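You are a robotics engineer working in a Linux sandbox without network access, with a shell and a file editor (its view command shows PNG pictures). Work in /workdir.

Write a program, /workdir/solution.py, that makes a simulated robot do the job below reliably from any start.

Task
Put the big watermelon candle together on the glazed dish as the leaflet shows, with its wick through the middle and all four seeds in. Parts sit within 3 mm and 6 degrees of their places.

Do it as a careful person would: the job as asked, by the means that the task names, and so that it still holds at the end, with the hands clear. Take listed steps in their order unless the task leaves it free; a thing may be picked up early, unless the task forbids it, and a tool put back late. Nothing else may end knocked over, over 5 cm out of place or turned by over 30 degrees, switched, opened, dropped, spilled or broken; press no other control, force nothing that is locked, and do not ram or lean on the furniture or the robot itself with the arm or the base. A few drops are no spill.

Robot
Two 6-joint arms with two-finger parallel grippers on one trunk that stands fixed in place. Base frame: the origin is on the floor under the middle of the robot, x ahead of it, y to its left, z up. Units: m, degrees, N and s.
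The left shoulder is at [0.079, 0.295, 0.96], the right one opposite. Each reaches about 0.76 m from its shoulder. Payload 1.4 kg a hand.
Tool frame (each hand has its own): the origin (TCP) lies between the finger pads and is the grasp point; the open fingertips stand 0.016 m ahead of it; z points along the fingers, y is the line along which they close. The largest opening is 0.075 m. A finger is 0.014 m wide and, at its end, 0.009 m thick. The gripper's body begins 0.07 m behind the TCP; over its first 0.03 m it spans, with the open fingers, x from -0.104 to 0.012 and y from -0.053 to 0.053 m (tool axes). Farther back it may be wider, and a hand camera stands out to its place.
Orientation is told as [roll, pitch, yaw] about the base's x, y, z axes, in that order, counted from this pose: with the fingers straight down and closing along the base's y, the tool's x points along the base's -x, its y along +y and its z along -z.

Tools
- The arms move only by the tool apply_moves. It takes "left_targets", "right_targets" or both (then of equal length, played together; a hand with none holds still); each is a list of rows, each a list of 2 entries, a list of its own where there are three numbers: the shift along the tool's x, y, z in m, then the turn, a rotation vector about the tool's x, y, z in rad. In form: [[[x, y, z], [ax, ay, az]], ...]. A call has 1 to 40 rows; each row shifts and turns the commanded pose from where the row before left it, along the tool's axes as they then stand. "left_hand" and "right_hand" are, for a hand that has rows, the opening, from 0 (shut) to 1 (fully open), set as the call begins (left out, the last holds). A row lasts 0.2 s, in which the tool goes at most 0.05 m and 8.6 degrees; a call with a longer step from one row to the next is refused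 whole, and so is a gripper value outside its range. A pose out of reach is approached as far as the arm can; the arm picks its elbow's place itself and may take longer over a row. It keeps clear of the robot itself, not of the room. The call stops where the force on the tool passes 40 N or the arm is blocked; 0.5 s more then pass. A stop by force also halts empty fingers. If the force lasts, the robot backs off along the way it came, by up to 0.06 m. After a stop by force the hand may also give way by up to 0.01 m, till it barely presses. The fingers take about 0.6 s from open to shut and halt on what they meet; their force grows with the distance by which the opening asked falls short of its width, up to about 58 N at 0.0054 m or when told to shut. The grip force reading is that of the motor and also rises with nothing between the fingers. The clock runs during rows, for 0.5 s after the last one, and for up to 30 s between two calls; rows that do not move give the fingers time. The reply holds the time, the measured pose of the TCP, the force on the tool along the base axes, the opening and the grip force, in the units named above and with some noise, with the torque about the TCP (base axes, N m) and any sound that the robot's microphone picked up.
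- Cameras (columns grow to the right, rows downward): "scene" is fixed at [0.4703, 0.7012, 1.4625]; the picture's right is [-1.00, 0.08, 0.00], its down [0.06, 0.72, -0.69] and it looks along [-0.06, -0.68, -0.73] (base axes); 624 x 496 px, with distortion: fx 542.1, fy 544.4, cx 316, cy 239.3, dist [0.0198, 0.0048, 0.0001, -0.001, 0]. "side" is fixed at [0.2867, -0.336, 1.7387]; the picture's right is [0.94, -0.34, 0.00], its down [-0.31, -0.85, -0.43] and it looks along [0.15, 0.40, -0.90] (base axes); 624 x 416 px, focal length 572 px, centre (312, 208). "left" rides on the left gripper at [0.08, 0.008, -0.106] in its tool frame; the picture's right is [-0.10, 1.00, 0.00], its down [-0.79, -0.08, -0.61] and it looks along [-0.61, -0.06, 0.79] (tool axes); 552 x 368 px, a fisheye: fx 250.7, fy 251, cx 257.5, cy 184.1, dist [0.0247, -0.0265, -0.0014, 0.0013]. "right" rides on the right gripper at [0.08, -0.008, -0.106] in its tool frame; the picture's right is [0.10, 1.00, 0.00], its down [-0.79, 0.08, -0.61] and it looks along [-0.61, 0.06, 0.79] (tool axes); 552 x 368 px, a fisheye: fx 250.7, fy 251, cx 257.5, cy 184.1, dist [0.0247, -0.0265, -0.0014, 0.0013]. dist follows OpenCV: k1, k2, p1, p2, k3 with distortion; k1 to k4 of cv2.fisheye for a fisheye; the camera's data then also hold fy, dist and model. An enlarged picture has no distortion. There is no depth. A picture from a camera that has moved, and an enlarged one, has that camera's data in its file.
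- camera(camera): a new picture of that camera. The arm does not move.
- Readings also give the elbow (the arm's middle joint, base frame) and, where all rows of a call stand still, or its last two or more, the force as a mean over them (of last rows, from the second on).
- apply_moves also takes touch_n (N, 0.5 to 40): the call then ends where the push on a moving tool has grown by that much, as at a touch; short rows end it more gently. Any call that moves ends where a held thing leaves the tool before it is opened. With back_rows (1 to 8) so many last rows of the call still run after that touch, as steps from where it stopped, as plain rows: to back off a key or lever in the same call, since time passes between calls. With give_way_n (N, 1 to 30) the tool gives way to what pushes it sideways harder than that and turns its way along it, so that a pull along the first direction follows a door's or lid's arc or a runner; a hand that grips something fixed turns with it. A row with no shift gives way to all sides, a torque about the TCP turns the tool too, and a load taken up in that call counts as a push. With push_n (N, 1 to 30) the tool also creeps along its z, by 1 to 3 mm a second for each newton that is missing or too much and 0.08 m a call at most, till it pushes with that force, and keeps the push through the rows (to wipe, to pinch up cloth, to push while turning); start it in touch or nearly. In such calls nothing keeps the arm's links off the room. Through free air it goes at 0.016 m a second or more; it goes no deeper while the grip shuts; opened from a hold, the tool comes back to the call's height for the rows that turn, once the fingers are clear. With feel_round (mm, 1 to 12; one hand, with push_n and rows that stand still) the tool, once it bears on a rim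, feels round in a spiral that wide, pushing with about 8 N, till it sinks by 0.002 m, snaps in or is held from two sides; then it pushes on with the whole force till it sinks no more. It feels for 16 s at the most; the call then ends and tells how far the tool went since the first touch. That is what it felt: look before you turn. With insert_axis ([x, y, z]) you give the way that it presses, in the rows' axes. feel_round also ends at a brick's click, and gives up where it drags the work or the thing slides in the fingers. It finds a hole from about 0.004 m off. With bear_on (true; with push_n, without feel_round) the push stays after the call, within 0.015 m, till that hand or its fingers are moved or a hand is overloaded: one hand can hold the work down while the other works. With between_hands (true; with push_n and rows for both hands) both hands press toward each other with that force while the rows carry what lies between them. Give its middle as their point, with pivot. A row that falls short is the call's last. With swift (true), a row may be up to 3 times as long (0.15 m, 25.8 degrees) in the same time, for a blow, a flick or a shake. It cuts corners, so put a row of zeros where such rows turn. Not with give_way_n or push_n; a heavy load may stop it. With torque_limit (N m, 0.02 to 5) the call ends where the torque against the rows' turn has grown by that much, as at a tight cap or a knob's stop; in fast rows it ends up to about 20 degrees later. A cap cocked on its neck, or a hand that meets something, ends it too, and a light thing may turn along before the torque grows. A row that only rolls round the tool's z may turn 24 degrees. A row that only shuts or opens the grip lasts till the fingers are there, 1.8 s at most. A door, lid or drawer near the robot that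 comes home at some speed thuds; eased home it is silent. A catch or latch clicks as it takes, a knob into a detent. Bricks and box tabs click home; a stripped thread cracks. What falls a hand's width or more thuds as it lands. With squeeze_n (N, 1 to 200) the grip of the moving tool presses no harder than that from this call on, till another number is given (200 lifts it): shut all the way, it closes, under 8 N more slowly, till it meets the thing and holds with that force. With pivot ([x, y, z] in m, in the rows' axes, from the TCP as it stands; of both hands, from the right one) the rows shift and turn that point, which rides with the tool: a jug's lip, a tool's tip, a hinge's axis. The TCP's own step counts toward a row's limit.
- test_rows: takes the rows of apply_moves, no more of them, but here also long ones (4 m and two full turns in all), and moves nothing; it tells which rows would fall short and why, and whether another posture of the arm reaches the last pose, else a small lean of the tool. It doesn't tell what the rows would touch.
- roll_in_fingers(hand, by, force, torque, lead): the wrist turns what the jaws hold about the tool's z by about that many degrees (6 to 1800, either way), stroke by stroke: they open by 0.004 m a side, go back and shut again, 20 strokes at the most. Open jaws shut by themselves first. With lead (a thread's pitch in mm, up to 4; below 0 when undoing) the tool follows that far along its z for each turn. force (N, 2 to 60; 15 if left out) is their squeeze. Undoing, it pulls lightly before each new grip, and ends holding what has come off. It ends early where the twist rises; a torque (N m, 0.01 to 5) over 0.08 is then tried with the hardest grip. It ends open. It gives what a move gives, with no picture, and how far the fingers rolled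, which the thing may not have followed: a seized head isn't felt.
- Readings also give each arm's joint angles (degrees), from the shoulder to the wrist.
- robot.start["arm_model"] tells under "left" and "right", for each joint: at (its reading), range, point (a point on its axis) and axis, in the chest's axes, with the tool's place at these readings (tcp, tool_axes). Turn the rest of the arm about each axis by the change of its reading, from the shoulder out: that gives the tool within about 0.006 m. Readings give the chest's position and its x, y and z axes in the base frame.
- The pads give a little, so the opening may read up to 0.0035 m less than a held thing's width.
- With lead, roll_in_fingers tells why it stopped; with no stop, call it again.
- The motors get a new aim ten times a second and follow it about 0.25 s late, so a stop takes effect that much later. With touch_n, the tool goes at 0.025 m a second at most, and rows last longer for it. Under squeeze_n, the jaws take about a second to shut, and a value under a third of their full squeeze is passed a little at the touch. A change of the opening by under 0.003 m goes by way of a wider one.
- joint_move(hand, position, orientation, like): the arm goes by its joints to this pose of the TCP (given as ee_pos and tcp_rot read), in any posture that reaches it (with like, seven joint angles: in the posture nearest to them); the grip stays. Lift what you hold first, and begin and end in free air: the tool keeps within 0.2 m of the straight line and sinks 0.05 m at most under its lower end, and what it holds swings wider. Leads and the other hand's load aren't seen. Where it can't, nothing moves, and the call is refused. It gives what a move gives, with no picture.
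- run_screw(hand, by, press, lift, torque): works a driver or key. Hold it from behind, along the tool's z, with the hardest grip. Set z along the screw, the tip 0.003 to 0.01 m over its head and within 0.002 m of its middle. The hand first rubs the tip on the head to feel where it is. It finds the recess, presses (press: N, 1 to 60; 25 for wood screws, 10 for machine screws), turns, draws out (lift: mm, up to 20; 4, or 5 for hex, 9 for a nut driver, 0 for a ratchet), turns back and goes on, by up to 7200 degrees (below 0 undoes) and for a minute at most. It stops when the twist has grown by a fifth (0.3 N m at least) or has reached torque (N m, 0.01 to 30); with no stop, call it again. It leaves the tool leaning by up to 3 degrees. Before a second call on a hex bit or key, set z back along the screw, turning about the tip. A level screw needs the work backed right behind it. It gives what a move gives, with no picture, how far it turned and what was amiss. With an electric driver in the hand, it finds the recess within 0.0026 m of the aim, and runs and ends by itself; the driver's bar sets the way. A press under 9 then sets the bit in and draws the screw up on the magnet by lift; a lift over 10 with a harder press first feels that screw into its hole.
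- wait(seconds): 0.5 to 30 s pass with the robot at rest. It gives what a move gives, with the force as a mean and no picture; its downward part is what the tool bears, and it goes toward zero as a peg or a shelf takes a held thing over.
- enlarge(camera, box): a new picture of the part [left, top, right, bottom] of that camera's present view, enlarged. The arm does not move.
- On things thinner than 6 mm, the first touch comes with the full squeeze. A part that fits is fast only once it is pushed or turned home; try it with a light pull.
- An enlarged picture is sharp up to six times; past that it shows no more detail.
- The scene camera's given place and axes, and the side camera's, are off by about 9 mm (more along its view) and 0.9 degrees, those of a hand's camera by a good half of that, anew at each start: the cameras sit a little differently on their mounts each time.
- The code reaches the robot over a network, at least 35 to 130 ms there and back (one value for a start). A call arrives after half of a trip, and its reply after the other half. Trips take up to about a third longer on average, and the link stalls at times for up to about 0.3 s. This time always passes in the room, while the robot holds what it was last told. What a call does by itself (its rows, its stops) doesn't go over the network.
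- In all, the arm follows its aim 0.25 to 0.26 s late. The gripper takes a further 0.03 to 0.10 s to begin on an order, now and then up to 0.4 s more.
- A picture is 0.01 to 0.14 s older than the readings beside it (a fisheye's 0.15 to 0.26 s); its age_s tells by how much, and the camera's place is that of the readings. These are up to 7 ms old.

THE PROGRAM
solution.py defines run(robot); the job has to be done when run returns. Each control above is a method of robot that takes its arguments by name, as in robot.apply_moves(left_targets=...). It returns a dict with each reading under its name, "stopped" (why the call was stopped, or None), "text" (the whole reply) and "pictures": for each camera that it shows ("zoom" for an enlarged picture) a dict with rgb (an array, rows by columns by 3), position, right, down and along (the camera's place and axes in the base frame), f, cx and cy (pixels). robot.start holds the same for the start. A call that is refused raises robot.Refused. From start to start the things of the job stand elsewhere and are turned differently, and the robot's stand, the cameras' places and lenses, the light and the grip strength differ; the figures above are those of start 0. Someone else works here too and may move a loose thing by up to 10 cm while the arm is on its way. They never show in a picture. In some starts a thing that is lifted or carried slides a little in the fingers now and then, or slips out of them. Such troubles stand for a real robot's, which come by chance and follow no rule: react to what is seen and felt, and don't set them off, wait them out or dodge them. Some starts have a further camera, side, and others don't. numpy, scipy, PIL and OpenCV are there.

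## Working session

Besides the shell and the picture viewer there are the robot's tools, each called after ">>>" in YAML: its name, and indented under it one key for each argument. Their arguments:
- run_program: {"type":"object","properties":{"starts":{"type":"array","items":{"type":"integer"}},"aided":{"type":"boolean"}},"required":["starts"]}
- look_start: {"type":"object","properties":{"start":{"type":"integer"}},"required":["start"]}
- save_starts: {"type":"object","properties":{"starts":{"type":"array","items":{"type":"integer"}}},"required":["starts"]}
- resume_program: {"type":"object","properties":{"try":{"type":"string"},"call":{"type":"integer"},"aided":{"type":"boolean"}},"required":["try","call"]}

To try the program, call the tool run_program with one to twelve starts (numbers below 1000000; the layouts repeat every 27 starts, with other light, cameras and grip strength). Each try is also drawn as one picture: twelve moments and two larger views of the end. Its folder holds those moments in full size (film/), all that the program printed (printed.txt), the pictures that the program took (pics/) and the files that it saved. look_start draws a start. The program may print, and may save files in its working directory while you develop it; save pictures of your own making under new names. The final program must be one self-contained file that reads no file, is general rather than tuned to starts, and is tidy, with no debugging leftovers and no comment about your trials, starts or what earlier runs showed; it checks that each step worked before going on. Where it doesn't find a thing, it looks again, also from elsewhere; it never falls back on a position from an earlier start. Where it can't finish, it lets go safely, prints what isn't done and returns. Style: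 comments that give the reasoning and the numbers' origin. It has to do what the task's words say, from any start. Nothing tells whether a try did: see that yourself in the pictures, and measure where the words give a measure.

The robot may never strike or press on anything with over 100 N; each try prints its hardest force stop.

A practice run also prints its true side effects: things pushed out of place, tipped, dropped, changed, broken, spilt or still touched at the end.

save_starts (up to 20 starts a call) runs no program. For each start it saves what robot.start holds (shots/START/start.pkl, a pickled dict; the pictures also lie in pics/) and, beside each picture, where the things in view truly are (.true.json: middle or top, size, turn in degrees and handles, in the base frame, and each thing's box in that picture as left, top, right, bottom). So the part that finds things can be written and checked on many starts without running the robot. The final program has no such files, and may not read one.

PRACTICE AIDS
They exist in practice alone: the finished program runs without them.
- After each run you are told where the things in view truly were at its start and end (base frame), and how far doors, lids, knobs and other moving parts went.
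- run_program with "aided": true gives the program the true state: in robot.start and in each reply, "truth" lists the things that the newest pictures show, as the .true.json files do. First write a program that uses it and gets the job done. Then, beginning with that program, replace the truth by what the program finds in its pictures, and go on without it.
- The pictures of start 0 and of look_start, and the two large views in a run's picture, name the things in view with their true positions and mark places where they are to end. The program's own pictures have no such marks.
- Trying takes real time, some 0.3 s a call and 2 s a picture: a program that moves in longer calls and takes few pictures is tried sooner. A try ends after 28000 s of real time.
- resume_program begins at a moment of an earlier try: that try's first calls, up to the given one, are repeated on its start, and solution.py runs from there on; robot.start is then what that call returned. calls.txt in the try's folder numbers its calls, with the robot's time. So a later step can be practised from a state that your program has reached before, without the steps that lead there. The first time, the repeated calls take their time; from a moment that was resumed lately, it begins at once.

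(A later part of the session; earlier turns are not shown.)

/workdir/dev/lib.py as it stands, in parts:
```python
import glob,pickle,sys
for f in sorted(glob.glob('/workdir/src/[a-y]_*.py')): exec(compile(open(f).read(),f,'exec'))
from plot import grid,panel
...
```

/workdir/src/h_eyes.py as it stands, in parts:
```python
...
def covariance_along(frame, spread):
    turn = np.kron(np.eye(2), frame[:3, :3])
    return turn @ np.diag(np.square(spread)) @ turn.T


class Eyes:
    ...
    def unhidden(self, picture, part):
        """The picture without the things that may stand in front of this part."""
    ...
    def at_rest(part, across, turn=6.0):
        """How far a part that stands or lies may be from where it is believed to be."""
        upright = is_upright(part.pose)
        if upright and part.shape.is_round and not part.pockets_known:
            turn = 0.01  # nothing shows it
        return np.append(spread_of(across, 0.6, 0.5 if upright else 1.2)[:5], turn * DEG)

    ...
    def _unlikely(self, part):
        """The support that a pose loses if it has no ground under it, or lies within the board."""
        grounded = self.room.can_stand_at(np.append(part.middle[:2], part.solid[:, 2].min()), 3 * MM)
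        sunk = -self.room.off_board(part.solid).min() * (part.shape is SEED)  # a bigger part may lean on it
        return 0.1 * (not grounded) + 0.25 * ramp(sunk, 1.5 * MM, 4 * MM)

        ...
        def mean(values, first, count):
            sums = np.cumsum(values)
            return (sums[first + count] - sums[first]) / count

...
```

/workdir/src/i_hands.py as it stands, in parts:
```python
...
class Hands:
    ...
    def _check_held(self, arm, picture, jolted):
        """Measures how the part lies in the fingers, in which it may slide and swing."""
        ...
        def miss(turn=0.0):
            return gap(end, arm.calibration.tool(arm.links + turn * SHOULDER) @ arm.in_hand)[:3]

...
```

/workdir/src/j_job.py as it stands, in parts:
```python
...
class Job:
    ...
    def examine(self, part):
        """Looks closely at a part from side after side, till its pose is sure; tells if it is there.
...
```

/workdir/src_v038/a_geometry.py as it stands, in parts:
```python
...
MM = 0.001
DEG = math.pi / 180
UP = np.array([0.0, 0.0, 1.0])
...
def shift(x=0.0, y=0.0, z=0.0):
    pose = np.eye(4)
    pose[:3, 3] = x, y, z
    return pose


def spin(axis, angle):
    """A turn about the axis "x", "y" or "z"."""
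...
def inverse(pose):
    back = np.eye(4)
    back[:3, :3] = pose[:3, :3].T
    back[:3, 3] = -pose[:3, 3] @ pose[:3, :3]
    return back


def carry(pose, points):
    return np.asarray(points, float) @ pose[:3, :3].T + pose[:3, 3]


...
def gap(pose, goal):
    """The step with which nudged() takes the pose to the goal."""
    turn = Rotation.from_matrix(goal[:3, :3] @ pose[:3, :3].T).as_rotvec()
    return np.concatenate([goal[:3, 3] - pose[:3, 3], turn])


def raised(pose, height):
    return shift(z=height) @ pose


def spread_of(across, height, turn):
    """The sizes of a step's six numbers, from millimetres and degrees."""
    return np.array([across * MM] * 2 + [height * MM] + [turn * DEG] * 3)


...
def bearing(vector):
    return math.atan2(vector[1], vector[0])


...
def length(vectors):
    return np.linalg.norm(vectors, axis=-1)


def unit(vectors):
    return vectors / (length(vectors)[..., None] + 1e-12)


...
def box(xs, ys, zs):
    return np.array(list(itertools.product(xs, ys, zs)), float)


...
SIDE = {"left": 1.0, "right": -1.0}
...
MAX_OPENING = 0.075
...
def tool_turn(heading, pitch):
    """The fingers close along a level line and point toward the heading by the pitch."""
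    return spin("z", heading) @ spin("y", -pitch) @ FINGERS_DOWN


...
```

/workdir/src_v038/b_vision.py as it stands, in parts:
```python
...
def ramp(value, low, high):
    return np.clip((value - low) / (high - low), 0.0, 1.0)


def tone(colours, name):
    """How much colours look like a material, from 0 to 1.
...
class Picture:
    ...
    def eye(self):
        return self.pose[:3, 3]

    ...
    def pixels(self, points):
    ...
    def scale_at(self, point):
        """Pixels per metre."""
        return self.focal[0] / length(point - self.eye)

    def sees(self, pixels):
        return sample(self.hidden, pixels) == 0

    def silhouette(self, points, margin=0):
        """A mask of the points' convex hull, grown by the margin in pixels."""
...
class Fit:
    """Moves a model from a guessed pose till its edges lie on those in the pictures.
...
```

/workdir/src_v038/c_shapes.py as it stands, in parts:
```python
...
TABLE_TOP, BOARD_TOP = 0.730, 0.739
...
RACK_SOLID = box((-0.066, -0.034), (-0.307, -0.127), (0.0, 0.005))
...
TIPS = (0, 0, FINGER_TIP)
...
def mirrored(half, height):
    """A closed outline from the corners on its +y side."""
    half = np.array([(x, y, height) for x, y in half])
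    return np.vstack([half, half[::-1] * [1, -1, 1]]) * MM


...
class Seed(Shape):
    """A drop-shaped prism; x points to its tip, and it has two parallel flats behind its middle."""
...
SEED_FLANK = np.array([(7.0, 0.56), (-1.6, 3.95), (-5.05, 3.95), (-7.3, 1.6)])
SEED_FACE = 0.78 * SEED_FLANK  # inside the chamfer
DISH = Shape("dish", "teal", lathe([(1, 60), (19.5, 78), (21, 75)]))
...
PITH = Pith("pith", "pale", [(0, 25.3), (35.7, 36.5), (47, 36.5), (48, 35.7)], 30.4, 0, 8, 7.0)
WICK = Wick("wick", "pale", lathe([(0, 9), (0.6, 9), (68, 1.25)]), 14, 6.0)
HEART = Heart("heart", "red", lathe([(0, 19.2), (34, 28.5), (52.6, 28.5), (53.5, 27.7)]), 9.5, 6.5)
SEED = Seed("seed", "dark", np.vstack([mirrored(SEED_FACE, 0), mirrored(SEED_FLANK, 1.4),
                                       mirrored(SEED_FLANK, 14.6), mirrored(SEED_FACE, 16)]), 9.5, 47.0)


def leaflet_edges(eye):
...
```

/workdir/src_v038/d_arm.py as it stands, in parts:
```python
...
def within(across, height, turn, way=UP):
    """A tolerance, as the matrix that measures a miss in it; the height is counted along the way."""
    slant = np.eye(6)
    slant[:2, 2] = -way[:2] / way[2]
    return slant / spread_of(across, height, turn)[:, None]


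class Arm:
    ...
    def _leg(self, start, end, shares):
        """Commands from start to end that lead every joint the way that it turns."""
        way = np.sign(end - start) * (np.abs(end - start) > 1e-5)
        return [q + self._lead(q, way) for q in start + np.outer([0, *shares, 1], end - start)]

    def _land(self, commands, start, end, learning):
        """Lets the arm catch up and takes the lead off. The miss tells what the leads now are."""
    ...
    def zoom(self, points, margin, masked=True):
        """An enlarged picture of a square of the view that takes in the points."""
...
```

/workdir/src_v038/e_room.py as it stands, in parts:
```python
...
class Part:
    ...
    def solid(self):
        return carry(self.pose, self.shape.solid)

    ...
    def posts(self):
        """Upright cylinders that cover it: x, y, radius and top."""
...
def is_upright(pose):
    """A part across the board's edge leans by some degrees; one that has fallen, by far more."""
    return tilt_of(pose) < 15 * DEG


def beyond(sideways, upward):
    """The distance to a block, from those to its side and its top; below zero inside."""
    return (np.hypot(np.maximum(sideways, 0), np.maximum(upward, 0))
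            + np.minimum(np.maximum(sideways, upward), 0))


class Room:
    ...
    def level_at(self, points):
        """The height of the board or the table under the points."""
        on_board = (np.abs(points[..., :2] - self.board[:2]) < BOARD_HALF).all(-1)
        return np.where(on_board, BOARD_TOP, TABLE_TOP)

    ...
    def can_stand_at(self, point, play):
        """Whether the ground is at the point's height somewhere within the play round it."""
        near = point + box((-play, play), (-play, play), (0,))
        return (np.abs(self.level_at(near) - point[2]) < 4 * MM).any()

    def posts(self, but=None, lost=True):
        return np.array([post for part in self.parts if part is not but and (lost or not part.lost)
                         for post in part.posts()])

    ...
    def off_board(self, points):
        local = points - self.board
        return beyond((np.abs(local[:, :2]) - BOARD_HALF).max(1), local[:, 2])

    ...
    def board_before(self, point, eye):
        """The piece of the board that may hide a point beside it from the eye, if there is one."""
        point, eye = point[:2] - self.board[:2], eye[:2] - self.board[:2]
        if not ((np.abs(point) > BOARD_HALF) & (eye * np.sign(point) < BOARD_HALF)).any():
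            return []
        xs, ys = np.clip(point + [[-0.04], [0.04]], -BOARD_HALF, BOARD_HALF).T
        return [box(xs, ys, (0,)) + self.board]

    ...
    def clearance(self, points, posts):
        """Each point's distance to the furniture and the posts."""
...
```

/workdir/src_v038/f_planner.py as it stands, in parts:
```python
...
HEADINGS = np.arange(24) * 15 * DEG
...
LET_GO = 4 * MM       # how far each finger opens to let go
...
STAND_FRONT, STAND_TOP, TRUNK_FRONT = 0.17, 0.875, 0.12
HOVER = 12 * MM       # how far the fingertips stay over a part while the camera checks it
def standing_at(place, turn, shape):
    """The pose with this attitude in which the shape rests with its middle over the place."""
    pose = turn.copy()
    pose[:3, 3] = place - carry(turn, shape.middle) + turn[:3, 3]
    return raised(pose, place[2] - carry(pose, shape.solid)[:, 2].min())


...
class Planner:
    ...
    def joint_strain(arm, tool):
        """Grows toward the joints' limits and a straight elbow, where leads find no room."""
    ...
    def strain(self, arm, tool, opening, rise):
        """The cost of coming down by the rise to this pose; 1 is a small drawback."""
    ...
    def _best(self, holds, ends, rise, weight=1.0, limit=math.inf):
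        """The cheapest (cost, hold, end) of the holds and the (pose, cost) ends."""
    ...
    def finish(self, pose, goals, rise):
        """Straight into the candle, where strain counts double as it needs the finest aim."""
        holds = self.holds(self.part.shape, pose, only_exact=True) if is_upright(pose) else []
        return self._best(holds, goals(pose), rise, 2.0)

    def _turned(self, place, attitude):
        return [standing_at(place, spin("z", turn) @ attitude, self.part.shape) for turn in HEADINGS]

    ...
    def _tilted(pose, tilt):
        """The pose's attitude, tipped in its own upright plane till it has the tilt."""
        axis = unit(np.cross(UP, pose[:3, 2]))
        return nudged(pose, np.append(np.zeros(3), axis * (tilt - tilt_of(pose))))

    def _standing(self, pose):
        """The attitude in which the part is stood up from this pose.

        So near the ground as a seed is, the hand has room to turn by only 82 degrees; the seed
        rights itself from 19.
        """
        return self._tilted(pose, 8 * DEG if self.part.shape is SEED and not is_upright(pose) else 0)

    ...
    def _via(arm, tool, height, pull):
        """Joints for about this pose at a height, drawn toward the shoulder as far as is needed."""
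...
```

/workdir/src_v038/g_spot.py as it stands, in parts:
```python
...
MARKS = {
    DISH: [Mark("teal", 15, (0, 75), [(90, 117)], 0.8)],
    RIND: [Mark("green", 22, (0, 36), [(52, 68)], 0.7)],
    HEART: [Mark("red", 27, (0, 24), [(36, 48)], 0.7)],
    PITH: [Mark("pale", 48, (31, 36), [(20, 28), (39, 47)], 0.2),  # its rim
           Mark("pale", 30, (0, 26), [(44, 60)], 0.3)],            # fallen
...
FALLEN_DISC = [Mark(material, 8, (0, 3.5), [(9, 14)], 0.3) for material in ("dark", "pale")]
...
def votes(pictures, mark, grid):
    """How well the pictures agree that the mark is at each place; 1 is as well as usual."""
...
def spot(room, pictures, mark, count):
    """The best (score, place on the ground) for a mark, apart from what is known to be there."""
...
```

```bash
cd /workdir; cat src/b_vision.py src/g_spot.py; awk 'length>100' src/*.py | wc -l; awk 'length>105' src/*.py | wc -l;  awk 'length>110' src/*.py | wc -l; which pyflakes flake8 pylint black ruff; python3 -c "import pyflakes" 
```

```text
# ---------------------------------------------------------------------------------------------
# Pictures
# ---------------------------------------------------------------------------------------------

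def ramp(value, low, high):
    return np.clip((value - low) / (high - low), 0.0, 1.0)


def tone(colours, name):
    """How much colours look like a material, from 0 to 1.

    The colours are relative to the grey board's, which takes out the camera's cast and the
    light's strength. Hues are judged by ratios, so that shade does not change them. Each ramp
    lies between the material's value and that of the things it is seen against.
    """
    r, g, b = (colours[..., i] + 0.1 for i in range(3))  # the 0.1 calms the grain in dark pixels
    if name == "red":
        return ramp(r / g, 1.35, 1.9)
    if name == "green":
        return np.minimum(ramp(g / r, 1.04, 1.4), ramp(g / b, 0.92, 1.08))
    if name == "teal":
        return ramp(np.minimum(g, b) / r, 1.08, 1.5)
    if name == "wood":
        return ramp(r / b, 1.05, 1.55)
    if name == "grey":
        return 1 - ramp(r / b, 1.0, 1.55)
    if name == "lit red":
        return ramp(r, 0.5, 2.0)
    if name == "pale":
        return ramp(np.log(g), -0.9, 0.9)
    if name == "steel":  # bright and a little blue
        return ramp(np.log(b) + 1.5 * np.clip(np.log(b / r), -0.05, 0.2), -0.9, 1.1)
    return 1 - ramp(np.maximum(np.maximum(r, g), b), 0.3, 1.2)  # dark


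def camera_pose(data):
    """Where a picture's camera is read to be."""
    u, _, vt = np.linalg.svd(np.column_stack([data["right"], data["down"], data["along"]]))
    pose = shift(*data["position"])
    pose[:3, :3] = u @ vt
    return pose


def sample(image, pixels):
    """The image's values at pixel places (a pixel's middle lies at its index + 0.5)."""
    flat = np.clip(pixels.reshape(-1, 2), -9, 9999).astype(np.float32) - 0.5
    rows = np.resize(flat, (len(flat) // 1024 + 1, 1024, 2))  # remap takes no very long rows
    values = cv2.remap(image, rows, None, cv2.INTER_LINEAR, borderMode=cv2.BORDER_REPLICATE)
    return values.reshape(-1, *image.shape[2:])[:len(flat)].reshape(pixels.shape[:-1]
                                                                     + image.shape[2:])


class Picture:
    """A hand camera's picture, fisheye or enlarged, with the camera's pose."""

    def __init__(self, data, pose, grey):
        self.colours = (data["rgb"] / grey).astype(np.float32)
        self.burnt = (data["rgb"][..., 1] > 245).astype(np.uint8)
        self.pose = pose
        self.focal = np.array([data["f"], data.get("fy", data["f"])], float)
        self.centre = np.array([data["cx"], data["cy"]], float)
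        self.lens = np.array(data["dist"], float) if data.get("model") == "fisheye" else None
        self.size = np.array(self.colours.shape[1::-1])
        self.hidden = np.ones(self.colours.shape[:2], np.uint8)  # 1 where there is nothing to see
        self.hidden[2:-2, 2:-2] = 0
        if self.lens is not None:
            # The fisheye's picture ends in a black ring, some 63 degrees from its axis.
            v, u = np.indices(self.hidden.shape)
            self.hidden[np.hypot(u - self.centre[0], v - self.centre[1]) > 1.05 * data["f"]] = 1

    @property
    def eye(self):
        return self.pose[:3, 3]

    def _bent(self, angle):
        return angle * (1 + angle ** 2 * np.polyval(self.lens[::-1], angle ** 2))

    def pixels(self, points):
        local = (np.asarray(points, float) - self.eye) @ self.pose[:3, :3]
        if self.lens is None:
            scale = 1 / np.maximum(local[..., 2], 1e-4)
        else:
            off_axis = length(local[..., :2]) + 1e-12
            angle = np.minimum(np.arctan2(off_axis, local[..., 2]), 1.5)
            scale = self._bent(angle) / off_axis
        return local[..., :2] * scale[..., None] * self.focal + self.centre

    def rays(self, pixels):
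        flat = (np.asarray(pixels, float) - self.centre) / self.focal
        depth = np.ones(flat.shape[:-1])
        if self.lens is not None:
            angle = bent = length(flat) + 1e-12
            for _ in range(8):
                angle = angle * bent / self._bent(angle)
            depth = bent / np.tan(angle)
        return unit(np.concatenate([flat, depth[..., None]], -1)) @ self.pose[:3, :3].T

    def on_level(self, pixels, height):
        rays = self.rays(pixels)
        return self.eye + rays * ((height - self.eye[2]) / np.minimum(rays[..., 2], -0.02))[..., None]

    def scale_at(self, point):
        """Pixels per metre."""
        return self.focal[0] / length(point - self.eye)

    def sees(self, pixels):
        return sample(self.hidden, pixels) == 0

    def silhouette(self, points, margin=0):
        """A mask of the points' convex hull, grown by the margin in pixels."""
        mask = np.zeros_like(self.hidden)
        corners = np.clip(self.pixels(points) - 0.5, -3000, 3000) * 8
        hull = cv2.convexHull(corners.astype(np.int32))
        cv2.fillConvexPoly(mask, hull, 1, cv2.LINE_8, 3)
        if margin >= 1:
            cv2.polylines(mask, [hull], True, 1, int(2 * margin), cv2.LINE_8, 3)
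        return mask

    def without(self, solids, margin=1.0 * MM):
        """The same picture with convex solids blanked out, each with a margin around it."""
        rest = Picture.__new__(Picture)
        rest.__dict__.update(self.__dict__, hidden=self.hidden.copy())
        for points in solids:
            if ((points - self.eye) @ self.pose[:3, 2]).min() > 0.01 or self.lens is not None:
                rest.hidden |= self.silhouette(points, 1 + margin * self.scale_at(points.mean(0)))
        return rest


# ---------------------------------------------------------------------------------------------
# Fitting a model's edges to pictures
# ---------------------------------------------------------------------------------------------

class Edge:
    """Points along a model's edge; the material lies on the side away from 'outward'."""

    def __init__(self, corners, inside, material, spacing, closed=True):
        corners = np.asarray(corners, float)
        if closed:
            corners = np.vstack([corners, corners[:1]])
        sides = np.diff(corners, axis=0)
        ends = np.cumsum(length(sides))
        places = np.arange(spacing / 2, ends[-1], spacing)
        side = np.searchsorted(ends, places)
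        self.along = unit(sides)[side]
        self.points = corners[side + 1] - self.along * (ends[side] - places)[:, None]
        self.outward = unit(self.points - inside)
        self.material = material

    def only(self, keep):
        self.points, self.along, self.outward = (a[keep] for a in (self.points, self.along,
                                                                   self.outward))
        return self

    def moved(self, pose):
        self.points = carry(pose, self.points)
        self.along, self.outward = (way @ pose[:3, :3].T for way in (self.along, self.outward))
        return self

    def around_hollow(self):
        self.outward = -self.outward
        return self


def outline(points, eye, material, spacing):
    """The edge of a convex solid as seen from the eye."""
    middle = points.mean(0)
    ahead = unit(middle - eye)
    across = np.linalg.svd(ahead[None])[2][1:]
    flat = (points - eye) @ across.T / ((points - eye) @ ahead)[:, None]
    hull = cv2.convexHull(flat.astype(np.float32), returnPoints=False)[:, 0]
    return Edge(points[hull], middle, material, spacing)


def find_edges(picture, pose, edge, reach):
    """Searches across a model's edge, within reach pixels, for the step out of its material.

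    Gives the model's points in view, their normals in the picture, the pixels found and whether
    a step was there at all.
    """
    pixels = picture.pixels(carry(pose, edge.points))
    along, outward = (picture.pixels(carry(pose, edge.points + 1e-4 * way)) - pixels
                      for way in (edge.along, edge.outward))
    normals = unit(along)[:, ::-1] * [1, -1]
    normals *= np.sign(np.sum(normals * outward, 1))[:, None]
    stride = max(0.5, reach / 12)
    steps = np.arange(-math.ceil(reach / stride) - 2, math.ceil(reach / stride) + 3) * stride
    # Three parallel lines, averaged, take out most of the grain.
    lines = (pixels[:, None, None] + steps[:, None] * normals[:, None, None]
             + np.array([-1.2, 0, 1.2])[:, None, None] * unit(along)[:, None, None])
    free = picture.sees(lines[:, 1])
    keep = free[:, len(steps) // 2]
    if not keep.any():
        return edge.points[keep], normals[keep], pixels[keep], keep[keep]
    profile = sample(picture.colours, lines[keep]).mean(1)
    free = free[keep]
    # The drop of the material's tone tells which step is meant. The plain change of colour,
    # which blur does not shift to either side, tells where exactly it lies.
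    match = tone(profile, edge.material)
    drop = (match[:, :-4] - match[:, 4:]) * (free[:, :-4] & free[:, 4:])
    if edge.material == "pale":  # in shade a pale thing may be the darker side
        drop = np.maximum(drop, -0.5 * drop)
    change = length(profile[:, 3:-1] - profile[:, 1:-3]) + length(profile[:, 4:] - profile[:, :-4])
    middle = steps[2:-2]
    score = np.sqrt(np.maximum(drop, 0) * change) * (1 - 0.4 * (middle / reach) ** 2)
    rows = np.arange(len(score))
    best = np.clip(score.argmax(1), 2, len(middle) - 3)
    found = drop[rows, best] > 0.03
    best += np.stack([change[rows, best + k] for k in (-1, 0, 1)]).argmax(0) - 1
    before, at, after = (change[rows, best + k] for k in (-1, 0, 1))
    fine = np.clip((after - before) / np.maximum(4 * at - 2 * before - 2 * after, 1e-6), -1, 1)
    places = pixels[keep] + (middle[best] + fine * stride)[:, None] * normals[keep]
    # Where both sides of an edge are burnt out to white, its absence says nothing.
    counts = found | (sample(picture.burnt, pixels[keep] + normals[keep]) == 0)
    return edge.points[keep][counts], normals[keep][counts], places[counts], found[counts]


class Fit:
    """Moves a model from a guessed pose till its edges lie on those in the pictures.

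    edges(eye) gives the model's edges as seen from a point of its own frame. The spread (six
    standard deviations or a covariance, as for nudged) says how far the guess may be off, and
    the reach how far to search at first, in metres.
    """

    EDGE_ERROR = 0.35  # pixels: what is left of an edge's place after a good fit
    INDEPENDENT = 40   # neighbouring points err alike: a picture counts as so many at the most
    SIZE_ERROR = 0.15 * MM  # a model seems too large or small by so much, at its outline

    def __init__(self, pictures, edges, guess, spread, reach):
        spread = np.asarray(spread, float)
        prior = np.diag(spread ** -2.0) if spread.ndim == 1 else np.linalg.inv(spread)
        self.pose, self.information = guess, np.zeros((6, 6))
        self.support, self.seen = 0.0, 0
        self.covariance = np.linalg.inv(prior)
        first = edges(carry(inverse(guess), pictures[0].eye))
        if not first:
            return
        scale = pictures[0].scale_at(carry(guess, first[0].points.mean(0)))
        least = max(2.5, 0.55 * MM * scale)  # the models are true to about a quarter of this
        reach = max(least, reach * scale)
        rounds = math.ceil(math.log(reach / least) / math.log(1.5)) + 1
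        for pixels in list(np.geomspace(reach, least, rounds)) + [least]:
            matches = []
            for picture in pictures:
                eye = carry(inverse(self.pose), picture.eye)
                found = [find_edges(picture, self.pose, edge, pixels) for edge in edges(eye)]
                if found:
                    matches.append((picture, *(np.concatenate(a) for a in zip(*found))))
            self.seen = sum(len(match[1]) for match in matches)
            matches = [match for match in matches if len(match[1])]
            if self.seen < 6:
                self.support = 0.0
                return
            for softness in (0.6, 0.35, 0.24):
                self._step(matches, guess, prior, softness * pixels)
        self.covariance = np.linalg.inv(self.information + prior)

    def _step(self, matches, guess, prior, softness):
        """One Gauss-Newton step; points farther off than the softness count less and less."""
        self.information, pull, agreeing = np.zeros((6, 6)), np.zeros(6), 0
        for picture, points, normals, places, found in matches:
            points = carry(self.pose, points)
            pixels = picture.pixels(points)
            misses = np.sum((places - pixels) * normals, 1)
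            slopes = np.stack([np.sum((picture.pixels(points + 1e-5 * axis) - pixels) * normals, 1)
                               for axis in np.eye(3)], 1) / 1e-5
            spokes = points - points.mean(0)
            size = length(spokes).mean() + 1e-9
            growth = np.sum(slopes * spokes, 1) / size
            slopes = np.hstack([slopes, np.cross(points - self.pose[:3, 3], slopes)])
            weights = found / (1 + (misses / softness) ** 2)
            weights *= (min(1.0, self.INDEPENDENT / max(1, len(points)))
                        / (self.EDGE_ERROR * softness / 0.6) ** 2)
            # What a slightly wrong size explains as well is not put down to the distance.
            weighed = slopes.T * weights
            weighed -= (np.outer(weighed @ growth, growth * weights)
                        / (growth ** 2 @ weights + self.SIZE_ERROR ** -2))
            self.information += weighed @ slopes
            pull += weighed @ misses
            # The big parts' edges are chamfered, and the light may pick out either side of that.
            chamfer = min(0.005 * size, 0.2 * MM) * picture.scale_at(points.mean(0))
            agreeing += np.sum(found & (np.abs(misses) < 2 * softness + chamfer))
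        self.support = agreeing / self.seen
        step = np.linalg.solve(self.information + prior, pull + prior @ gap(self.pose, guess))
        self.pose = nudged(self.pose, step)


def support_of(fit):
    """The share of the model's points in view that lie on an edge of the picture."""
    return fit.support


# ---------------------------------------------------------------------------------------------
# Spotting things in wide pictures
# ---------------------------------------------------------------------------------------------

# How a thing shows on a level at some height (mm): its material fills a disc or ring (radii in
# mm), and not the rings beside that. 'usual' is the contrast that it has in good pictures.
Mark = collections.namedtuple("Mark", "material height ring beside usual")
MARKS = {
    DISH: [Mark("teal", 15, (0, 75), [(90, 117)], 0.8)],
    RIND: [Mark("green", 22, (0, 36), [(52, 68)], 0.7)],
    HEART: [Mark("red", 27, (0, 24), [(36, 48)], 0.7)],
    PITH: [Mark("pale", 48, (31, 36), [(20, 28), (39, 47)], 0.2),  # its rim
           Mark("pale", 30, (0, 26), [(44, 60)], 0.3)],            # fallen
    WICK: [Mark("steel", 1, (4, 8), [(0, 2), (11, 15)], 0.12)],    # its disc round the dark collar
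    SEED: [Mark("dark", 9, (0, 4.5), [(11, 16)], 0.6)],
}
FALLEN_DISC = [Mark(material, 8, (0, 3.5), [(9, 14)], 0.3) for material in ("dark", "pale")]
FAINT = 0.25  # of the usual contrast: below this a mark is not worth a closer look


def level_grid(xs, ys, height, cell):
    x, y = np.meshgrid(np.arange(*xs, cell), np.arange(*ys, cell), indexing="ij")
    return np.stack([x, y, np.full_like(x, height)], -1)


def ring_mean(values, weights, inner, outer):
    """The weighted mean over a ring round each cell (radii in cells), and the share weighed."""
    steps = np.arange(-int(outer), int(outer) + 1)
    radius = np.hypot(steps[:, None], steps)
    kernel = ((radius >= inner) & (radius <= outer)).astype(np.float32)
    total, share = (cv2.filter2D(image.astype(np.float32), -1, kernel / kernel.sum(),
                                 borderType=cv2.BORDER_CONSTANT)
                    for image in (values * weights, weights))
    return total / np.maximum(share, 1e-3), share


def votes(pictures, mark, grid):
    """How well the pictures agree that the mark is at each place; 1 is as well as usual."""
    cell = (grid[1, 0, 0] - grid[0, 0, 0]) / MM
    total, weight = 0.0, 0.15  # a place that is hardly seen gets few votes
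    for picture in pictures:
        pixels = picture.pixels(grid)
        match, seen = tone(sample(picture.colours, pixels), mark.material), picture.sees(pixels)
        (within, share), *beside = (ring_mean(match, seen, *np.divide(radii, cell))
                                    for radii in [mark.ring] + mark.beside)
        contrast = (within - np.max([mean for mean, _ in beside], 0)) / mark.usual
        # Near and steep views count most.
        ray = grid - picture.eye
        share = ramp(share, 0.3, 0.8) * (ray[..., 2] / length(ray)) ** 2 * 0.3 / length(ray)
        total, weight = total + share * np.clip(contrast, -0.2, 1.3), weight + share
    return total / weight


def spot_dish(picture):
    """Roughly where a picture shows the dish, anywhere in front of the robot."""
    mark = MARKS[DISH][0]
    grid = level_grid((0.12, 0.72), (-0.40, 0.45), BOARD_TOP + mark.height * MM, 4 * MM)
    score = votes([picture], mark, grid)
    return grid.reshape(-1, 3)[score.argmax()] if score.max() > 0.4 else None


def spot(room, pictures, mark, count):
    """The best (score, place on the ground) for a mark, apart from what is known to be there."""
    cell = float(np.clip(mark.ring[1] / 12, 1.2, 3.0)) * MM
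    grid = room.board + level_grid((TABLE_NEAR - 0.01, LEAFLET_FOOT + 0.04),
                                   (TABLE_RIGHT, TABLE_LEFT), 0, cell)
    grid[..., 2] = room.level_at(grid) + mark.height * MM
    score, found = votes(pictures, mark, grid), []
    places, score = grid[score > FAINT], score[score > FAINT]
    # Nothing lies inside the furniture; this also leaves out the drawings on the leaflet.
    score[room.clearance(places, room.posts(lost=False)) < min(0.3 * mark.height, 3) * MM] = 0
    if mark.material == "dark":  # the rack's holes are dark even with no seed in them
        score[room.off_rack(places) < 0] -= 0.35
    while len(found) < count and score.max(initial=0) > FAINT:
        best = places[score.argmax()]
        found.append((score.max(), best - mark.height * MM * UP))
        score[length(places - best) < mark.beside[-1][0] * 1.2 * MM] = 0
    return found


def fallen_wicks(room, place):
    """The poses in which a wick comes to rest that tips over with its disc at the place."""
    heading, tilt = np.meshgrid(np.arange(0, 360, 3) * DEG, np.arange(15, 110, 1.5) * DEG, indexing="ij")
    axes = np.stack([np.sin(tilt) * np.cos(heading), np.sin(tilt) * np.sin(heading), np.cos(tilt)], -1)
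    feet = place + WICK.DISC * np.sin(tilt)[..., None] * UP
    points = feet[:, :, None] + np.linspace(0.018, WICK.height, 6)[:, None] * axes[:, :, None]
    room_left = room.clearance(points.reshape(-1, 3), room.posts(lost=False)).reshape(points.shape[:-1])
    touch = (room_left.min(-1) < WICK.STICK + 0.5 * MM).argmax(1)
    return np.array([shift(*feet[i, j]) @ spin("z", heading[i, j]) @ spin("y", tilt[i, j])
                     for i, j in enumerate(touch)])


def stick_votes(pictures, poses):
    """Lit from above, a fallen wick is a thin line that is brighter than both its sides."""
    points = poses[:, None, :3, 3] + np.linspace(0.010, 0.064, 19)[:, None] * poses[:, None, :3, 2]
    total, weight = 0.0, 15.0
    for picture in pictures:
        level, pixels = np.log(picture.colours[..., 1] + 0.1), picture.pixels(points)
        across = unit(pixels[:, -1] - pixels[:, 0])[:, None, ::-1] * [1, -1]
        across *= 2.5 + 2 * MM * picture.scale_at(points[0, 0])
        # The brightest pixel nearby is taken, as the poses are only rough.
        line = sample(cv2.dilate(level, np.ones((3, 3))), pixels) - np.maximum(
            sample(level, pixels + across), sample(level, pixels - across))
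        seen = picture.sees(pixels)
        total, weight = total + (np.clip(line / 0.15, -1, 1) * seen).sum(1), weight + seen.sum(1)
    return total / weight


def candidates(room, pictures, shape):
    """Rough poses at which the pictures may show a loose part of this shape, the best first."""
    solids = [part.solid for part in room.parts if part is not room.dish and not part.lost]
    pictures = [picture.without(solids) for picture in pictures]
    found = [(score, shift(*place)) for mark in MARKS[shape]
             for score, place in spot(room, pictures, mark, 6 if shape is SEED else 2)]
    if shape is WICK and all(score < 0.65 for score, _ in found):
        lines = [picture.without(room.bright_lines()) for picture in pictures]
        for score, place in (each for mark in FALLEN_DISC for each in spot(room, pictures, mark, 6)):
            poses = fallen_wicks(room, place)
            scores = stick_votes(lines, poses) * min(1.0, score + 0.3)
            found.append((0.8 * scores.max(), poses[scores.argmax()]))
    return [pose for score, pose in sorted(found, key=lambda pair: -pair[0]) if score > FAINT]


77
24
4which: no pyflakes in (/usr/local/sbin:/usr/local/bin:/usr/sbin:/usr/bin:/sbin:/bin)
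which: no flake8 in (/usr/local/sbin:/usr/local/bin:/usr/sbin:/usr/bin:/sbin:/bin)
which: no pylint in (/usr/local/sbin:/usr/local/bin:/usr/sbin:/usr/bin:/sbin:/bin)
which: no black in (/usr/local/sbin:/usr/local/bin:/usr/sbin:/usr/bin:/sbin:/bin)
which: no ruff in (/usr/local/sbin:/usr/local/bin:/usr/sbin:/usr/bin:/sbin:/bin)
Traceback (most recent call last):
  File "<string>", line 1, in <module>
    import pyflakes
ModuleNotFoundError: No module named 'pyflakes'
```

```bash
cd /workdir; grep -n '.\{101,\}' src/*.py | cut -c5-175
```

```text
b_vision.py:100:        return self.eye + rays * ((height - self.eye[2]) / np.minimum(rays[..., 2], -0.02))[..., None]
c_shapes.py:13:LEAFLET_LIP = 0.010  # its face would meet the table so far in front of where the wood is seen to end
c_shapes.py:24:FINGER_BLOCKS = np.array([[16, -7, 9], [4, -32, 11], [-14, -54, 19], [-35, -62, 26], [-48, -102, 32]]) * MM
c_shapes.py:62:                  for x in np.linspace(first, last, 2 + int((last - first) / (7.5 * MM + 2 * radius)))]
c_shapes.py:121:        return length(step) < 5 * MM and length(here[:, None] + step - there).min(1).max() < 0.3 * self.radius
c_shapes.py:204:        middle = self.FLATS if abs(closing[1]) > 0.95 else closing * (across.max() + across.min()) / 2
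c_shapes.py:218:                                       mirrored(SEED_FLANK, 14.6), mirrored(SEED_FACE, 16)]), 9.5, 47.0)
d_arm.py:73:    """A tolerance, as the matrix that measures a miss in it; the height is counted along the way."""
d_arm.py:217:        self._land(self._leg(start, end, np.cumsum(speeds) / speeds.sum()), start, end, np.full(6, 0.15))
d_arm.py:218:        if self.miss(self.calibration.tool(end), TIPS, within(25, 25, 5)) > 1:  # ten times the usual
d_arm.py:244:            left = np.sum((slopes[:, joints] @ these - slopes @ wanted) ** 2) + scatter[joints].sum()
e_room.py:5:PARKING = {hand: shift(0.28, 0.38 * side, 1.0) @ tool_turn(0, 8 * DEG) for hand, side in SIDE.items()}
e_room.py:103:        return np.maximum(corners.min(0) - points[..., :2], points[..., :2] - corners.max(0)).max(-1)
e_room.py:119:        foot = [box((-LEAFLET_LIP, 0.002), (low, low + 0.14), (0, 0.008)) for low in np.arange(-2, 2) * 0.14]
e_room.py:149:        for cost, count in ((np.maximum(*far), 4), (abs(far[0] - 0.38), 2), (abs(far[1] - 0.38), 2)):
f_planner.py:51:            free = np.minimum.reduce([free, beyond(x - STAND_FRONT, z - STAND_TOP), x - TRUNK_FRONT])
f_planner.py:74:                tight, above = (self.clearance(arm, raised(tool, up), opening) for up in (0, 5 * MM))
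f_planner.py:97:        """Grips across the part's axis: the grip, its width, its style, and its cost (0 if exact)."""
f_planner.py:107:            depths = {k * shape.depth: 1.0 for k in (1, 2, 3) if k * shape.depth < 0.65 * shape.height}
f_planner.py:133:                tool[:3, 3] = (middle + closing * ((across.max() + across.min()) / 2 - middle @ closing)
f_planner.py:135:                # A squeeze askew turns the part. A seed is held best by its ends, which are parallel.
f_planner.py:136:                cost = 3 + 12 * abs(math.sin(2 * askew)) + 3 * (shape is SEED) * math.cos(askew) ** 2
f_planner.py:150:            if shape is SEED and exact:  # at this pitch the camera sees best how it lies in the fingers
f_planner.py:178:        """The hold with the fingers farther open if there is room, for a part that falls at a touch."""
f_planner.py:179:        tool, opening = self.part.pose @ hold.grip, hold.opening + 8 * MM * (self.part.shape in (SEED, WICK))
f_planner.py:180:        narrow, wide = (self.strain(hold.arm, tool, each, HOVER) for each in (hold.opening, opening))
f_planner.py:191:                cost += weight * self.strain(hold.arm, end @ hold.grip, hold.width + 2 * LET_GO, rise)
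f_planner.py:202:        return [standing_at(place, spin("z", turn) @ attitude, self.part.shape) for turn in HEADINGS]
f_planner.py:216:        return self._tilted(pose, 8 * DEG if self.part.shape is SEED and not is_upright(pose) else 0)
f_planner.py:220:        return self._best(holds, [(end, 0) for end in self._turned(place, self._standing(pose))], HOVER)
f_planner.py:241:                ends.append((stop, self.DETOUR + way + min(onward, 30 + 20 * length(place - self.room.board))))
f_planner.py:283:            cost = (self.strain(arm, tool, MAX_OPENING, 0) + (math.acos(unit(eye - point)[2]) / (30 * DEG)) ** 2
f_planner.py:323:            vias = [self._via(arm, arm.calibration.tool(q), height, pull) for pull in (0, 0.04, -0.04, 0.09)]
g_spot.py:83:    heading, tilt = np.meshgrid(np.arange(0, 360, 3) * DEG, np.arange(15, 110, 1.5) * DEG, indexing="ij")
g_spot.py:84:    axes = np.stack([np.sin(tilt) * np.cos(heading), np.sin(tilt) * np.sin(heading), np.cos(tilt)], -1)
g_spot.py:87:    room_left = room.clearance(points.reshape(-1, 3), room.posts(lost=False)).reshape(points.shape[:-1])
g_spot.py:117:        for score, place in (each for mark in FALLEN_DISC for each in spot(room, pictures, mark, 6)):
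h_eyes.py:46:                    for pose, edges_of in ((room.dish.pose, DISH.edges), (shift(*room.board), board_edges))
h_eyes.py:83:            fit = self.fit(dish, picture, self.at_rest(dish, 8), 15 * MM, shift(*place[:2], BOARD_TOP))
h_eyes.py:85:        if fit.seen >= 50 and fit.support > 0.75 and length(gap(dish.pose, fit.pose)[:2]) > 3.5 * MM:
h_eyes.py:102:        solids = self.room.board_before(part.middle, picture.eye) if part.pose[2, 3] < BOARD_TOP else []
h_eyes.py:120:        crossing = solid + (eye - solid) * np.maximum(0, BOARD_TOP - solid[:, 2:]) / (eye[2] - solid[:, 2:])
h_eyes.py:121:        return 1 - np.mean((solid[:, 2] < BOARD_TOP - 1 * MM) & (self.room.level_at(crossing) == BOARD_TOP))
h_eyes.py:133:        elif shape is SEED and is_upright(guess) and guess[2, 3] > BOARD_TOP + 0.04:  # stuck in a pocket
h_eyes.py:142:                crossing = points + (picture.eye - points) * depth / (picture.eye[2] - points[:, 2:])
h_eyes.py:143:                free &= (depth[:, 0] == 0) | (length(crossing[:, :2] - bowl.pose[:2, 3]) < PITH.hollow - 1.5 * MM)
h_eyes.py:177:        other = place + (eye - part.middle) * (TABLE_TOP + BOARD_TOP - 2 * level) / (eye - part.middle)[2]
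h_eyes.py:187:        grounded = self.room.can_stand_at(np.append(part.middle[:2], part.solid[:, 2].min()), 3 * MM)
h_eyes.py:188:        sunk = -self.room.off_board(part.solid).min() * (part.shape is SEED)  # a bigger part may lean on it
h_eyes.py:203:                fit.support = (fit.seen >= 30) * fit.support - 0.04 * min(rank, 2) - self._unlikely(part)
h_eyes.py:210:        """Measures how a spotted part stands or lies. Gives the fit's support, or 0 if it is not there."""
h_eyes.py:237:        score = votes([self.unhidden(picture, seed)], MARKS[SEED][0], shifts + carry(pose, SEED.middle))
h_eyes.py:243:        inside, near, far = (picture.silhouette(seed.solid, margin * MM * picture.scale_at(seed.middle))
h_eyes.py:257:            heart.pose = heart.pose @ spin("z", np.angle(np.sum((red[seen].mean() - red[seen]) * waves)) / 4)
h_eyes.py:263:        spread = covariance_along(seed.pose, [1 * MM, 0.4 * MM, 0.5 * MM, 0.5 * DEG, 1 * DEG, 1 * DEG])
h_eyes.py:266:        square, *turned = (Fit([picture], SEED.edges, pose, spread, 1.5 * MM).support for pose in poses)
h_eyes.py:288:        black = (tone(colours - 0.1, "dark") * (1 - ramp(colours.max(-1) / colours.min(-1), 1.5, 2.2))).max(0)
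i_hands.py:114:            self._check_held(arm, arm.zoom(carry(arm.tool @ arm.in_hand, part.shape.solid), 8 * MM), True)
i_hands.py:127:        """The grip or a touch may shift a seed by a millimetre; otherwise it can only slide down."""
i_hands.py:160:        """Holds the part over its seat on the base, and gives where one picture shows that to be."""
i_hands.py:262:        tool = arm.camera @ inverse(picture.pose) @ tool  # the dish has shown where the hand truly is
j_job.py:64:                tool = shift(*place + pull * inward) @ tool_turn(side * heading * DEG, (pitch + more) * DEG)
j_job.py:65:                if planner.joint_strain(arm, tool) < 2 and planner.clearance(arm, tool, MAX_OPENING) > 0.04:
j_job.py:103:                whole = [each for each in pictures if each.sees(each.pixels(part.solid)).mean() > 0.9]
j_job.py:115:        """Looks closely at a part from side after side, till its pose is sure; tells if it is there.
j_job.py:121:        views = self.hands.views(part.middle, 0.055 + shape.radius + shape.height / 4, 4, *part.seen_from)
j_job.py:132:        support, part.pose, part.seen_from = max(sure or found or [(0, part.pose, [])], key=lambda each: each[0])
j_job.py:168:        """Sees to it that all parts are on the map, and that the loose ones of this shape are measured.
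j_job.py:184:                part = min(unchecked, key=lambda part: length(part.middle - self.busy_arm().tool[:3, 3]))
j_job.py:200:        seat = shift(*carry(base.pose, [0, 0, shape.seat]) + unit(inward) * min(length(inward), 0.8 * MM))
j_job.py:207:        return lambda pose: [(seat @ spin("z", yaw), cost(yaw)) for yaw in bearing(pose[:, 0]) + HEADINGS]
j_job.py:217:            costs[seed] = [planner.finish(seed.pose, lambda _, pocket=pocket: [(pocket, 0)], rise)[0]
j_job.py:219:        pairings = [list(zip(costs, order)) for order in itertools.permutations(range(len(pockets)))]
j_job.py:256:        return shift(*carry(base.pose, [0, 0, part.shape.seat])) @ spin("z", bearing(part.pose[:, 0]))
j_job.py:324:        """The seeds push the candle about as they go in, and the parts' plays add up to over 3 mm."""
j_job.py:353:        """Works till the candle is done, or till forty steps in a row have brought it no further."""
j_job.py:364:                if any(length((arm.tool[:3, 3] - self.room.dish.middle)[:2]) < 0.12 for arm in self.arms):
```

```bash
cd /workdir; cat > /tmp/e.py <<'EOF'
R={}
def r(f,n,text,count=1): R.setdefault(f,[]).append((n,count,text.strip('\n')+'\n'))
r('b_vision.py',100,'''
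        distance = (height - self.eye[2]) / np.minimum(rays[..., 2], -0.02)
        return self.eye + rays * distance[..., None]''')
r('c_shapes.py',13,'''
LEAFLET_LIP = 0.010  # its face would meet the table so far before the wood is seen to end''')
r('c_shapes.py',24,'''
FINGER_BLOCKS = np.array([[16, -7, 9], [4, -32, 11], [-14, -54, 19], [-35, -62, 26],
                          [-48, -102, 32]]) * MM''')
r('c_shapes.py',61,'''
        count = 2 + int((last - first) / (7.5 * MM + 2 * radius))
        balls += [(x, y, end - radius, radius) for y in (radius, thickness - radius)
                  for x in np.linspace(first, last, count)]''',2)
r('c_shapes.py',121,'''
        farthest = length(here[:, None] + step - there).min(1).max()
        return length(step) < 5 * MM and farthest < 0.3 * self.radius''')
r('c_shapes.py',204,'''
        middle = closing * (across.max() + across.min()) / 2
        return [(self.FLATS if abs(closing[1]) > 0.95 else middle, np.ptp(across))]''',2)
r('c_shapes.py',217,'''
SEED = Seed("seed", "dark", np.vstack([
    mirrored(SEED_FACE, 0), mirrored(SEED_FLANK, 1.4), mirrored(SEED_FLANK, 14.6),
    mirrored(SEED_FACE, 16)]), 9.5, 47.0)''',2)
r('d_arm.py',73,'''
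    """A tolerance, as the matrix that measures a miss in it. The height counts along the way."""''')
r('d_arm.py',217,'''
        commands = self._leg(start, end, np.cumsum(speeds) / speeds.sum())
        self._land(commands, start, end, np.full(6, 0.15))
        # Ten times the usual miss.
        if self.miss(self.calibration.tool(end), TIPS, within(25, 25, 5)) > 1:''',2)
r('d_arm.py',244,'''
            left = np.sum((slopes[:, joints] @ these - slopes @ wanted) ** 2)
            left += scatter[joints].sum()''')
r('e_room.py',5,'''
PARKING = {hand: shift(0.28, 0.38 * side, 1.0) @ tool_turn(0, 8 * DEG)
           for hand, side in SIDE.items()}''')
r('e_room.py',102,'''
        corners, points = RACK_SOLID[:, :2] + self.board[:2], points[..., :2]
        return np.maximum(corners.min(0) - points, points - corners.max(0)).max(-1)''',2)
r('e_room.py',119,'''
        foot = [box((-LEAFLET_LIP, 0.002), (low, low + 0.14), (0, 0.008))
                for low in np.arange(-2, 2) * 0.14]''')
r('e_room.py',149,'''
        for cost, count in [(np.maximum(*far), 4)] + [(abs(each - 0.38), 2) for each in far]:''')
r('f_planner.py',51,'''
            off_robot = np.minimum(beyond(x - STAND_FRONT, z - STAND_TOP), x - TRUNK_FRONT)
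            free = np.minimum(free, off_robot)''')
r('f_planner.py',74,'''
                tight, above = (self.clearance(arm, raised(tool, up), opening)
                                for up in (0, 5 * MM))''')
r('f_planner.py',97,'''
        """Grips across the part's axis, each with its width, style and cost (0 if it is exact)."""''')
r('f_planner.py',107,'''
            depths = {depth: 1.0 for depth in np.arange(1, 4) * shape.depth
                      if depth < 0.65 * shape.height}''')
r('f_planner.py',133,'''
                aside = (across.max() + across.min()) / 2 - middle @ closing
                tool[:3, 3] = middle + closing * aside - carry(tool, corner) - 6 * MM * UP
                # A squeeze askew turns the part. A seed is held best by its parallel ends.
                cost = 3 + 12 * abs(math.sin(2 * askew))
                cost += 3 * (shape is SEED) * math.cos(askew) ** 2''',4)
r('f_planner.py',150,'''
            if shape is SEED and exact:  # at 5 degrees the camera sees best how it is held''')
r('f_planner.py',178,'''
        """The hold with the fingers farther open, if there is room and a touch fells the part."""
        tool = self.part.pose @ hold.grip
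        opening = hold.opening + 8 * MM * (self.part.shape in (SEED, WICK))
        narrow, wide = (self.strain(hold.arm, tool, each, HOVER)
                        for each in (hold.opening, opening))''',3)
r('f_planner.py',191,'''
                opening = hold.width + 2 * LET_GO
                cost += weight * self.strain(hold.arm, end @ hold.grip, opening, rise)''')
r('f_planner.py',202,'''
        return [standing_at(place, spin("z", turn) @ attitude, self.part.shape)
                for turn in HEADINGS]''')
r('f_planner.py',216,'''
        return self._tilted(pose, 8 * DEG * (self.part.shape is SEED and not is_upright(pose)))''')
r('f_planner.py',220,'''
        ends = [(end, 0) for end in self._turned(place, self._standing(pose))]
        return self._best(holds, ends, HOVER)''')
r('f_planner.py',241,'''
                further = 30 + 20 * length(place - self.room.board)
                ends.append((stop, self.DETOUR + way + min(onward, further)))''')
r('f_planner.py',283,'''
            slant = math.acos(unit(eye - point)[2])
            cost = (self.strain(arm, tool, MAX_OPENING, 0) + (slant / (30 * DEG)) ** 2''')
r('f_planner.py',323,'''
            tool = arm.calibration.tool(q)
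            vias = [self._via(arm, tool, height, pull) for pull in (0, 0.04, -0.04, 0.09)]''')
r('g_spot.py',83,'''
    heading, tilt = np.meshgrid(np.arange(0, 360, 3) * DEG, np.arange(15, 110, 1.5) * DEG,
                                indexing="ij")
    axes = np.stack([np.sin(tilt) * np.cos(heading), np.sin(tilt) * np.sin(heading),
                     np.cos(tilt)], -1)''',2)
r('g_spot.py',87,'''
    room_left = room.clearance(points.reshape(-1, 3), room.posts(lost=False))
    touch = (room_left.reshape(points.shape[:-1]).min(-1) < WICK.STICK + 0.5 * MM).argmax(1)''',2)
r('g_spot.py',117,'''
        discs = [each for mark in FALLEN_DISC for each in spot(room, pictures, mark, 6)]
        for score, place in discs:''')
r('h_eyes.py',44,'''
        landmarks = [(room.dish.pose, DISH.edges), (shift(*room.board), board_edges)]

        def edges(eye):
            return [edge.moved(inverse(frame) @ pose) for pose, edges_of in landmarks''',3)
r('h_eyes.py',83,'''
            guess = shift(*place[:2], BOARD_TOP)
            fit = self.fit(dish, picture, self.at_rest(dish, 8), 15 * MM, guess)
        moved = length(gap(dish.pose, fit.pose)[:2]) > 3.5 * MM  # less may be the camera's error
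        if moved and fit.seen >= 50 and fit.support > 0.75:''',3)
r('h_eyes.py',101,'''
        dish, solids = self.room.dish, []
        if part.pose[2, 3] < BOARD_TOP:
            solids = self.room.board_before(part.middle, picture.eye)''',2)
r('h_eyes.py',120,'''
        depth = np.maximum(0, BOARD_TOP - solid[:, 2:])
        crossing = solid + (eye - solid) * depth / (eye[2] - solid[:, 2:])
        return 1 - np.mean((depth[:, 0] > 1 * MM) & (self.room.level_at(crossing) == BOARD_TOP))''',2)
r('h_eyes.py',133,'''
        elif shape is SEED and guess[2, 3] > BOARD_TOP + 0.04:  # it has stuck in a pocket''')
r('h_eyes.py',141,'''
                depth, rays = np.maximum(0, bowl.top - points[:, 2:]), picture.eye - points
                crossing = points + rays * depth / rays[:, 2:]
                off_axis = length(crossing[:, :2] - bowl.pose[:2, 3])
                free &= (depth[:, 0] == 0) | (off_axis < PITH.hollow - 1.5 * MM)''',3)
r('h_eyes.py',177,'''
        ray = eye - part.middle
        other = place + ray * (TABLE_TOP + BOARD_TOP - 2 * level) / ray[2]''')
r('h_eyes.py',187,'''
        foot = np.append(part.middle[:2], part.solid[:, 2].min())
        grounded = self.room.can_stand_at(foot, 3 * MM)
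        # Only a seed is too small to lean on the board's edge.
        sunk = -self.room.off_board(part.solid).min() * (part.shape is SEED)''',2)
r('h_eyes.py',203,'''
                fit.support *= fit.seen >= 30
                fit.support -= 0.04 * min(rank, 2) + self._unlikely(part)''')
r('h_eyes.py',210,'''
        """Measures how a spotted part stands or lies. Gives the support; 0 if it is not there."""''')
r('h_eyes.py',237,'''
        grid = shifts + carry(pose, SEED.middle)
        score = votes([self.unhidden(picture, seed)], MARKS[SEED][0], grid)''')
r('h_eyes.py',243,'''
        scale = picture.scale_at(seed.middle)
        inside, near, far = (picture.silhouette(seed.solid, margin * MM * scale) > picture.hidden
                             for margin in (0, 1.5, 4))''',2)
r('h_eyes.py',257,'''
            phase = np.angle(np.sum((red[seen].mean() - red[seen]) * waves))
            heart.pose = heart.pose @ spin("z", phase / 4)''')
r('h_eyes.py',263,'''
        spread = covariance_along(seed.pose, spread_of(1, 0.5, 1) * [1, 0.4, 1, 0.5, 1, 1])''')
r('h_eyes.py',266,'''
        square, *turned = (Fit([picture], SEED.edges, pose, spread, 1.5 * MM).support
                           for pose in poses)''')
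r('h_eyes.py',288,'''
        coloured = ramp(colours.max(-1) / colours.min(-1), 1.5, 2.2)
        black = (tone(colours - 0.1, "dark") * (1 - coloured)).max(0)''')
r('i_hands.py',114,'''
            picture = arm.zoom(carry(arm.tool @ arm.in_hand, part.shape.solid), 8 * MM)
            self._check_held(arm, picture, jolted=True)''')
r('i_hands.py',127,'''
        """The grip or a touch may shift a seed by a millimetre; else it can only slide down."""''')
r('i_hands.py',160,'''
        """Holds the part over its seat on the base; gives where one picture shows that to be."""''')
r('i_hands.py',262,'''
        tool = arm.camera @ inverse(picture.pose) @ tool  # the dish has shown where the hand is''')
r('j_job.py',64,'''
                tool = (shift(*place + pull * inward)
                        @ tool_turn(side * heading * DEG, (pitch + more) * DEG))
                if (planner.joint_strain(arm, tool) < 2
                        and planner.clearance(arm, tool, MAX_OPENING) > 0.04):''',2)
r('j_job.py',103,'''
                whole = [picture for picture in pictures
                         if picture.sees(picture.pixels(part.solid)).mean() > 0.9]''')
r('j_job.py',115,'''
        """Looks closely at a part from side after side till its pose is sure; tells if it is there.''')
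r('j_job.py',121,'''
        distance = 0.055 + shape.radius + shape.height / 4
        views = self.hands.views(part.middle, distance, 4, *part.seen_from)''')
r('j_job.py',132,'''
        support, part.pose, part.seen_from = max(sure or found, key=lambda each: each[0],
                                                 default=(0, part.pose, []))''')
r('j_job.py',168,'''
        """Sees to it that all parts are on the map, and the loose ones of this shape measured.''')
r('j_job.py',184,'''
                self.examine(min(unchecked, key=self.way_to))''',2)
r('j_job.py',200,'''
        inward = unit(inward) * min(length(inward), 0.8 * MM)
        seat = shift(*carry(base.pose, [0, 0, shape.seat]) + inward)''')
r('j_job.py',207,'''
        return lambda pose: [(seat @ spin("z", yaw), cost(yaw))
                             for yaw in bearing(pose[:, 0]) + HEADINGS]''')
r('j_job.py',217,'''
            costs[seed] = [planner.finish(seed.pose, lambda _, end=pocket: [(end, 0)], rise)[0]
                           for pocket in pockets]
        pairings = [list(zip(costs, order))
                    for order in itertools.permutations(range(len(pockets)))]''',3)
r('j_job.py',256,'''
        place = carry(base.pose, [0, 0, part.shape.seat])
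        return shift(*place) @ spin("z", bearing(part.pose[:, 0]))''')
r('j_job.py',324,'''
        """Centres the candle: the seeds push it about, and the parts' plays add up to over 3 mm."""''')
r('j_job.py',353,'''
        """Works till the candle is done, or forty steps in a row have brought it no further."""''')
r('j_job.py',364,'''
                if any(length((arm.tool[:3, 3] - self.room.dish.middle)[:2]) < 0.12
                       for arm in self.arms):''')
for f,rs in R.items():
    L=open('/workdir/src/'+f).readlines()
    for n,c,t in sorted(rs,reverse=True): L[n-1:n-1+c]=[t]
    open('/workdir/src/'+f,'w').writelines(L)
EOF
rm -rf /tmp/before; cp -r src /tmp/before; python3 /tmp/e.py; grep -n '.\{101,\}' src/*.py | cut -c5-175; diff /tmp/before src | grep -v '^---' | grep '^<' | awk 'length<=102' 
```

```text
<         return [(middle, np.ptp(across))]
< SEED = Seed("seed", "dark", np.vstack([mirrored(SEED_FACE, 0), mirrored(SEED_FLANK, 1.4),
<         corners = RACK_SOLID[:, :2] + self.board[:2]
<                                - carry(tool, corner) - 6 * MM * UP)
<     touch = (room_left.min(-1) < WICK.STICK + 0.5 * MM).argmax(1)
<             return [edge.moved(inverse(frame) @ pose)
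<         # Up to 3.5 mm may be the camera's own error.
<         dish = self.room.dish
<                 depth = np.maximum(0, bowl.top - points[:, 2:])
<                              > picture.hidden for margin in (0, 1.5, 4))
<                 self.examine(part)
```

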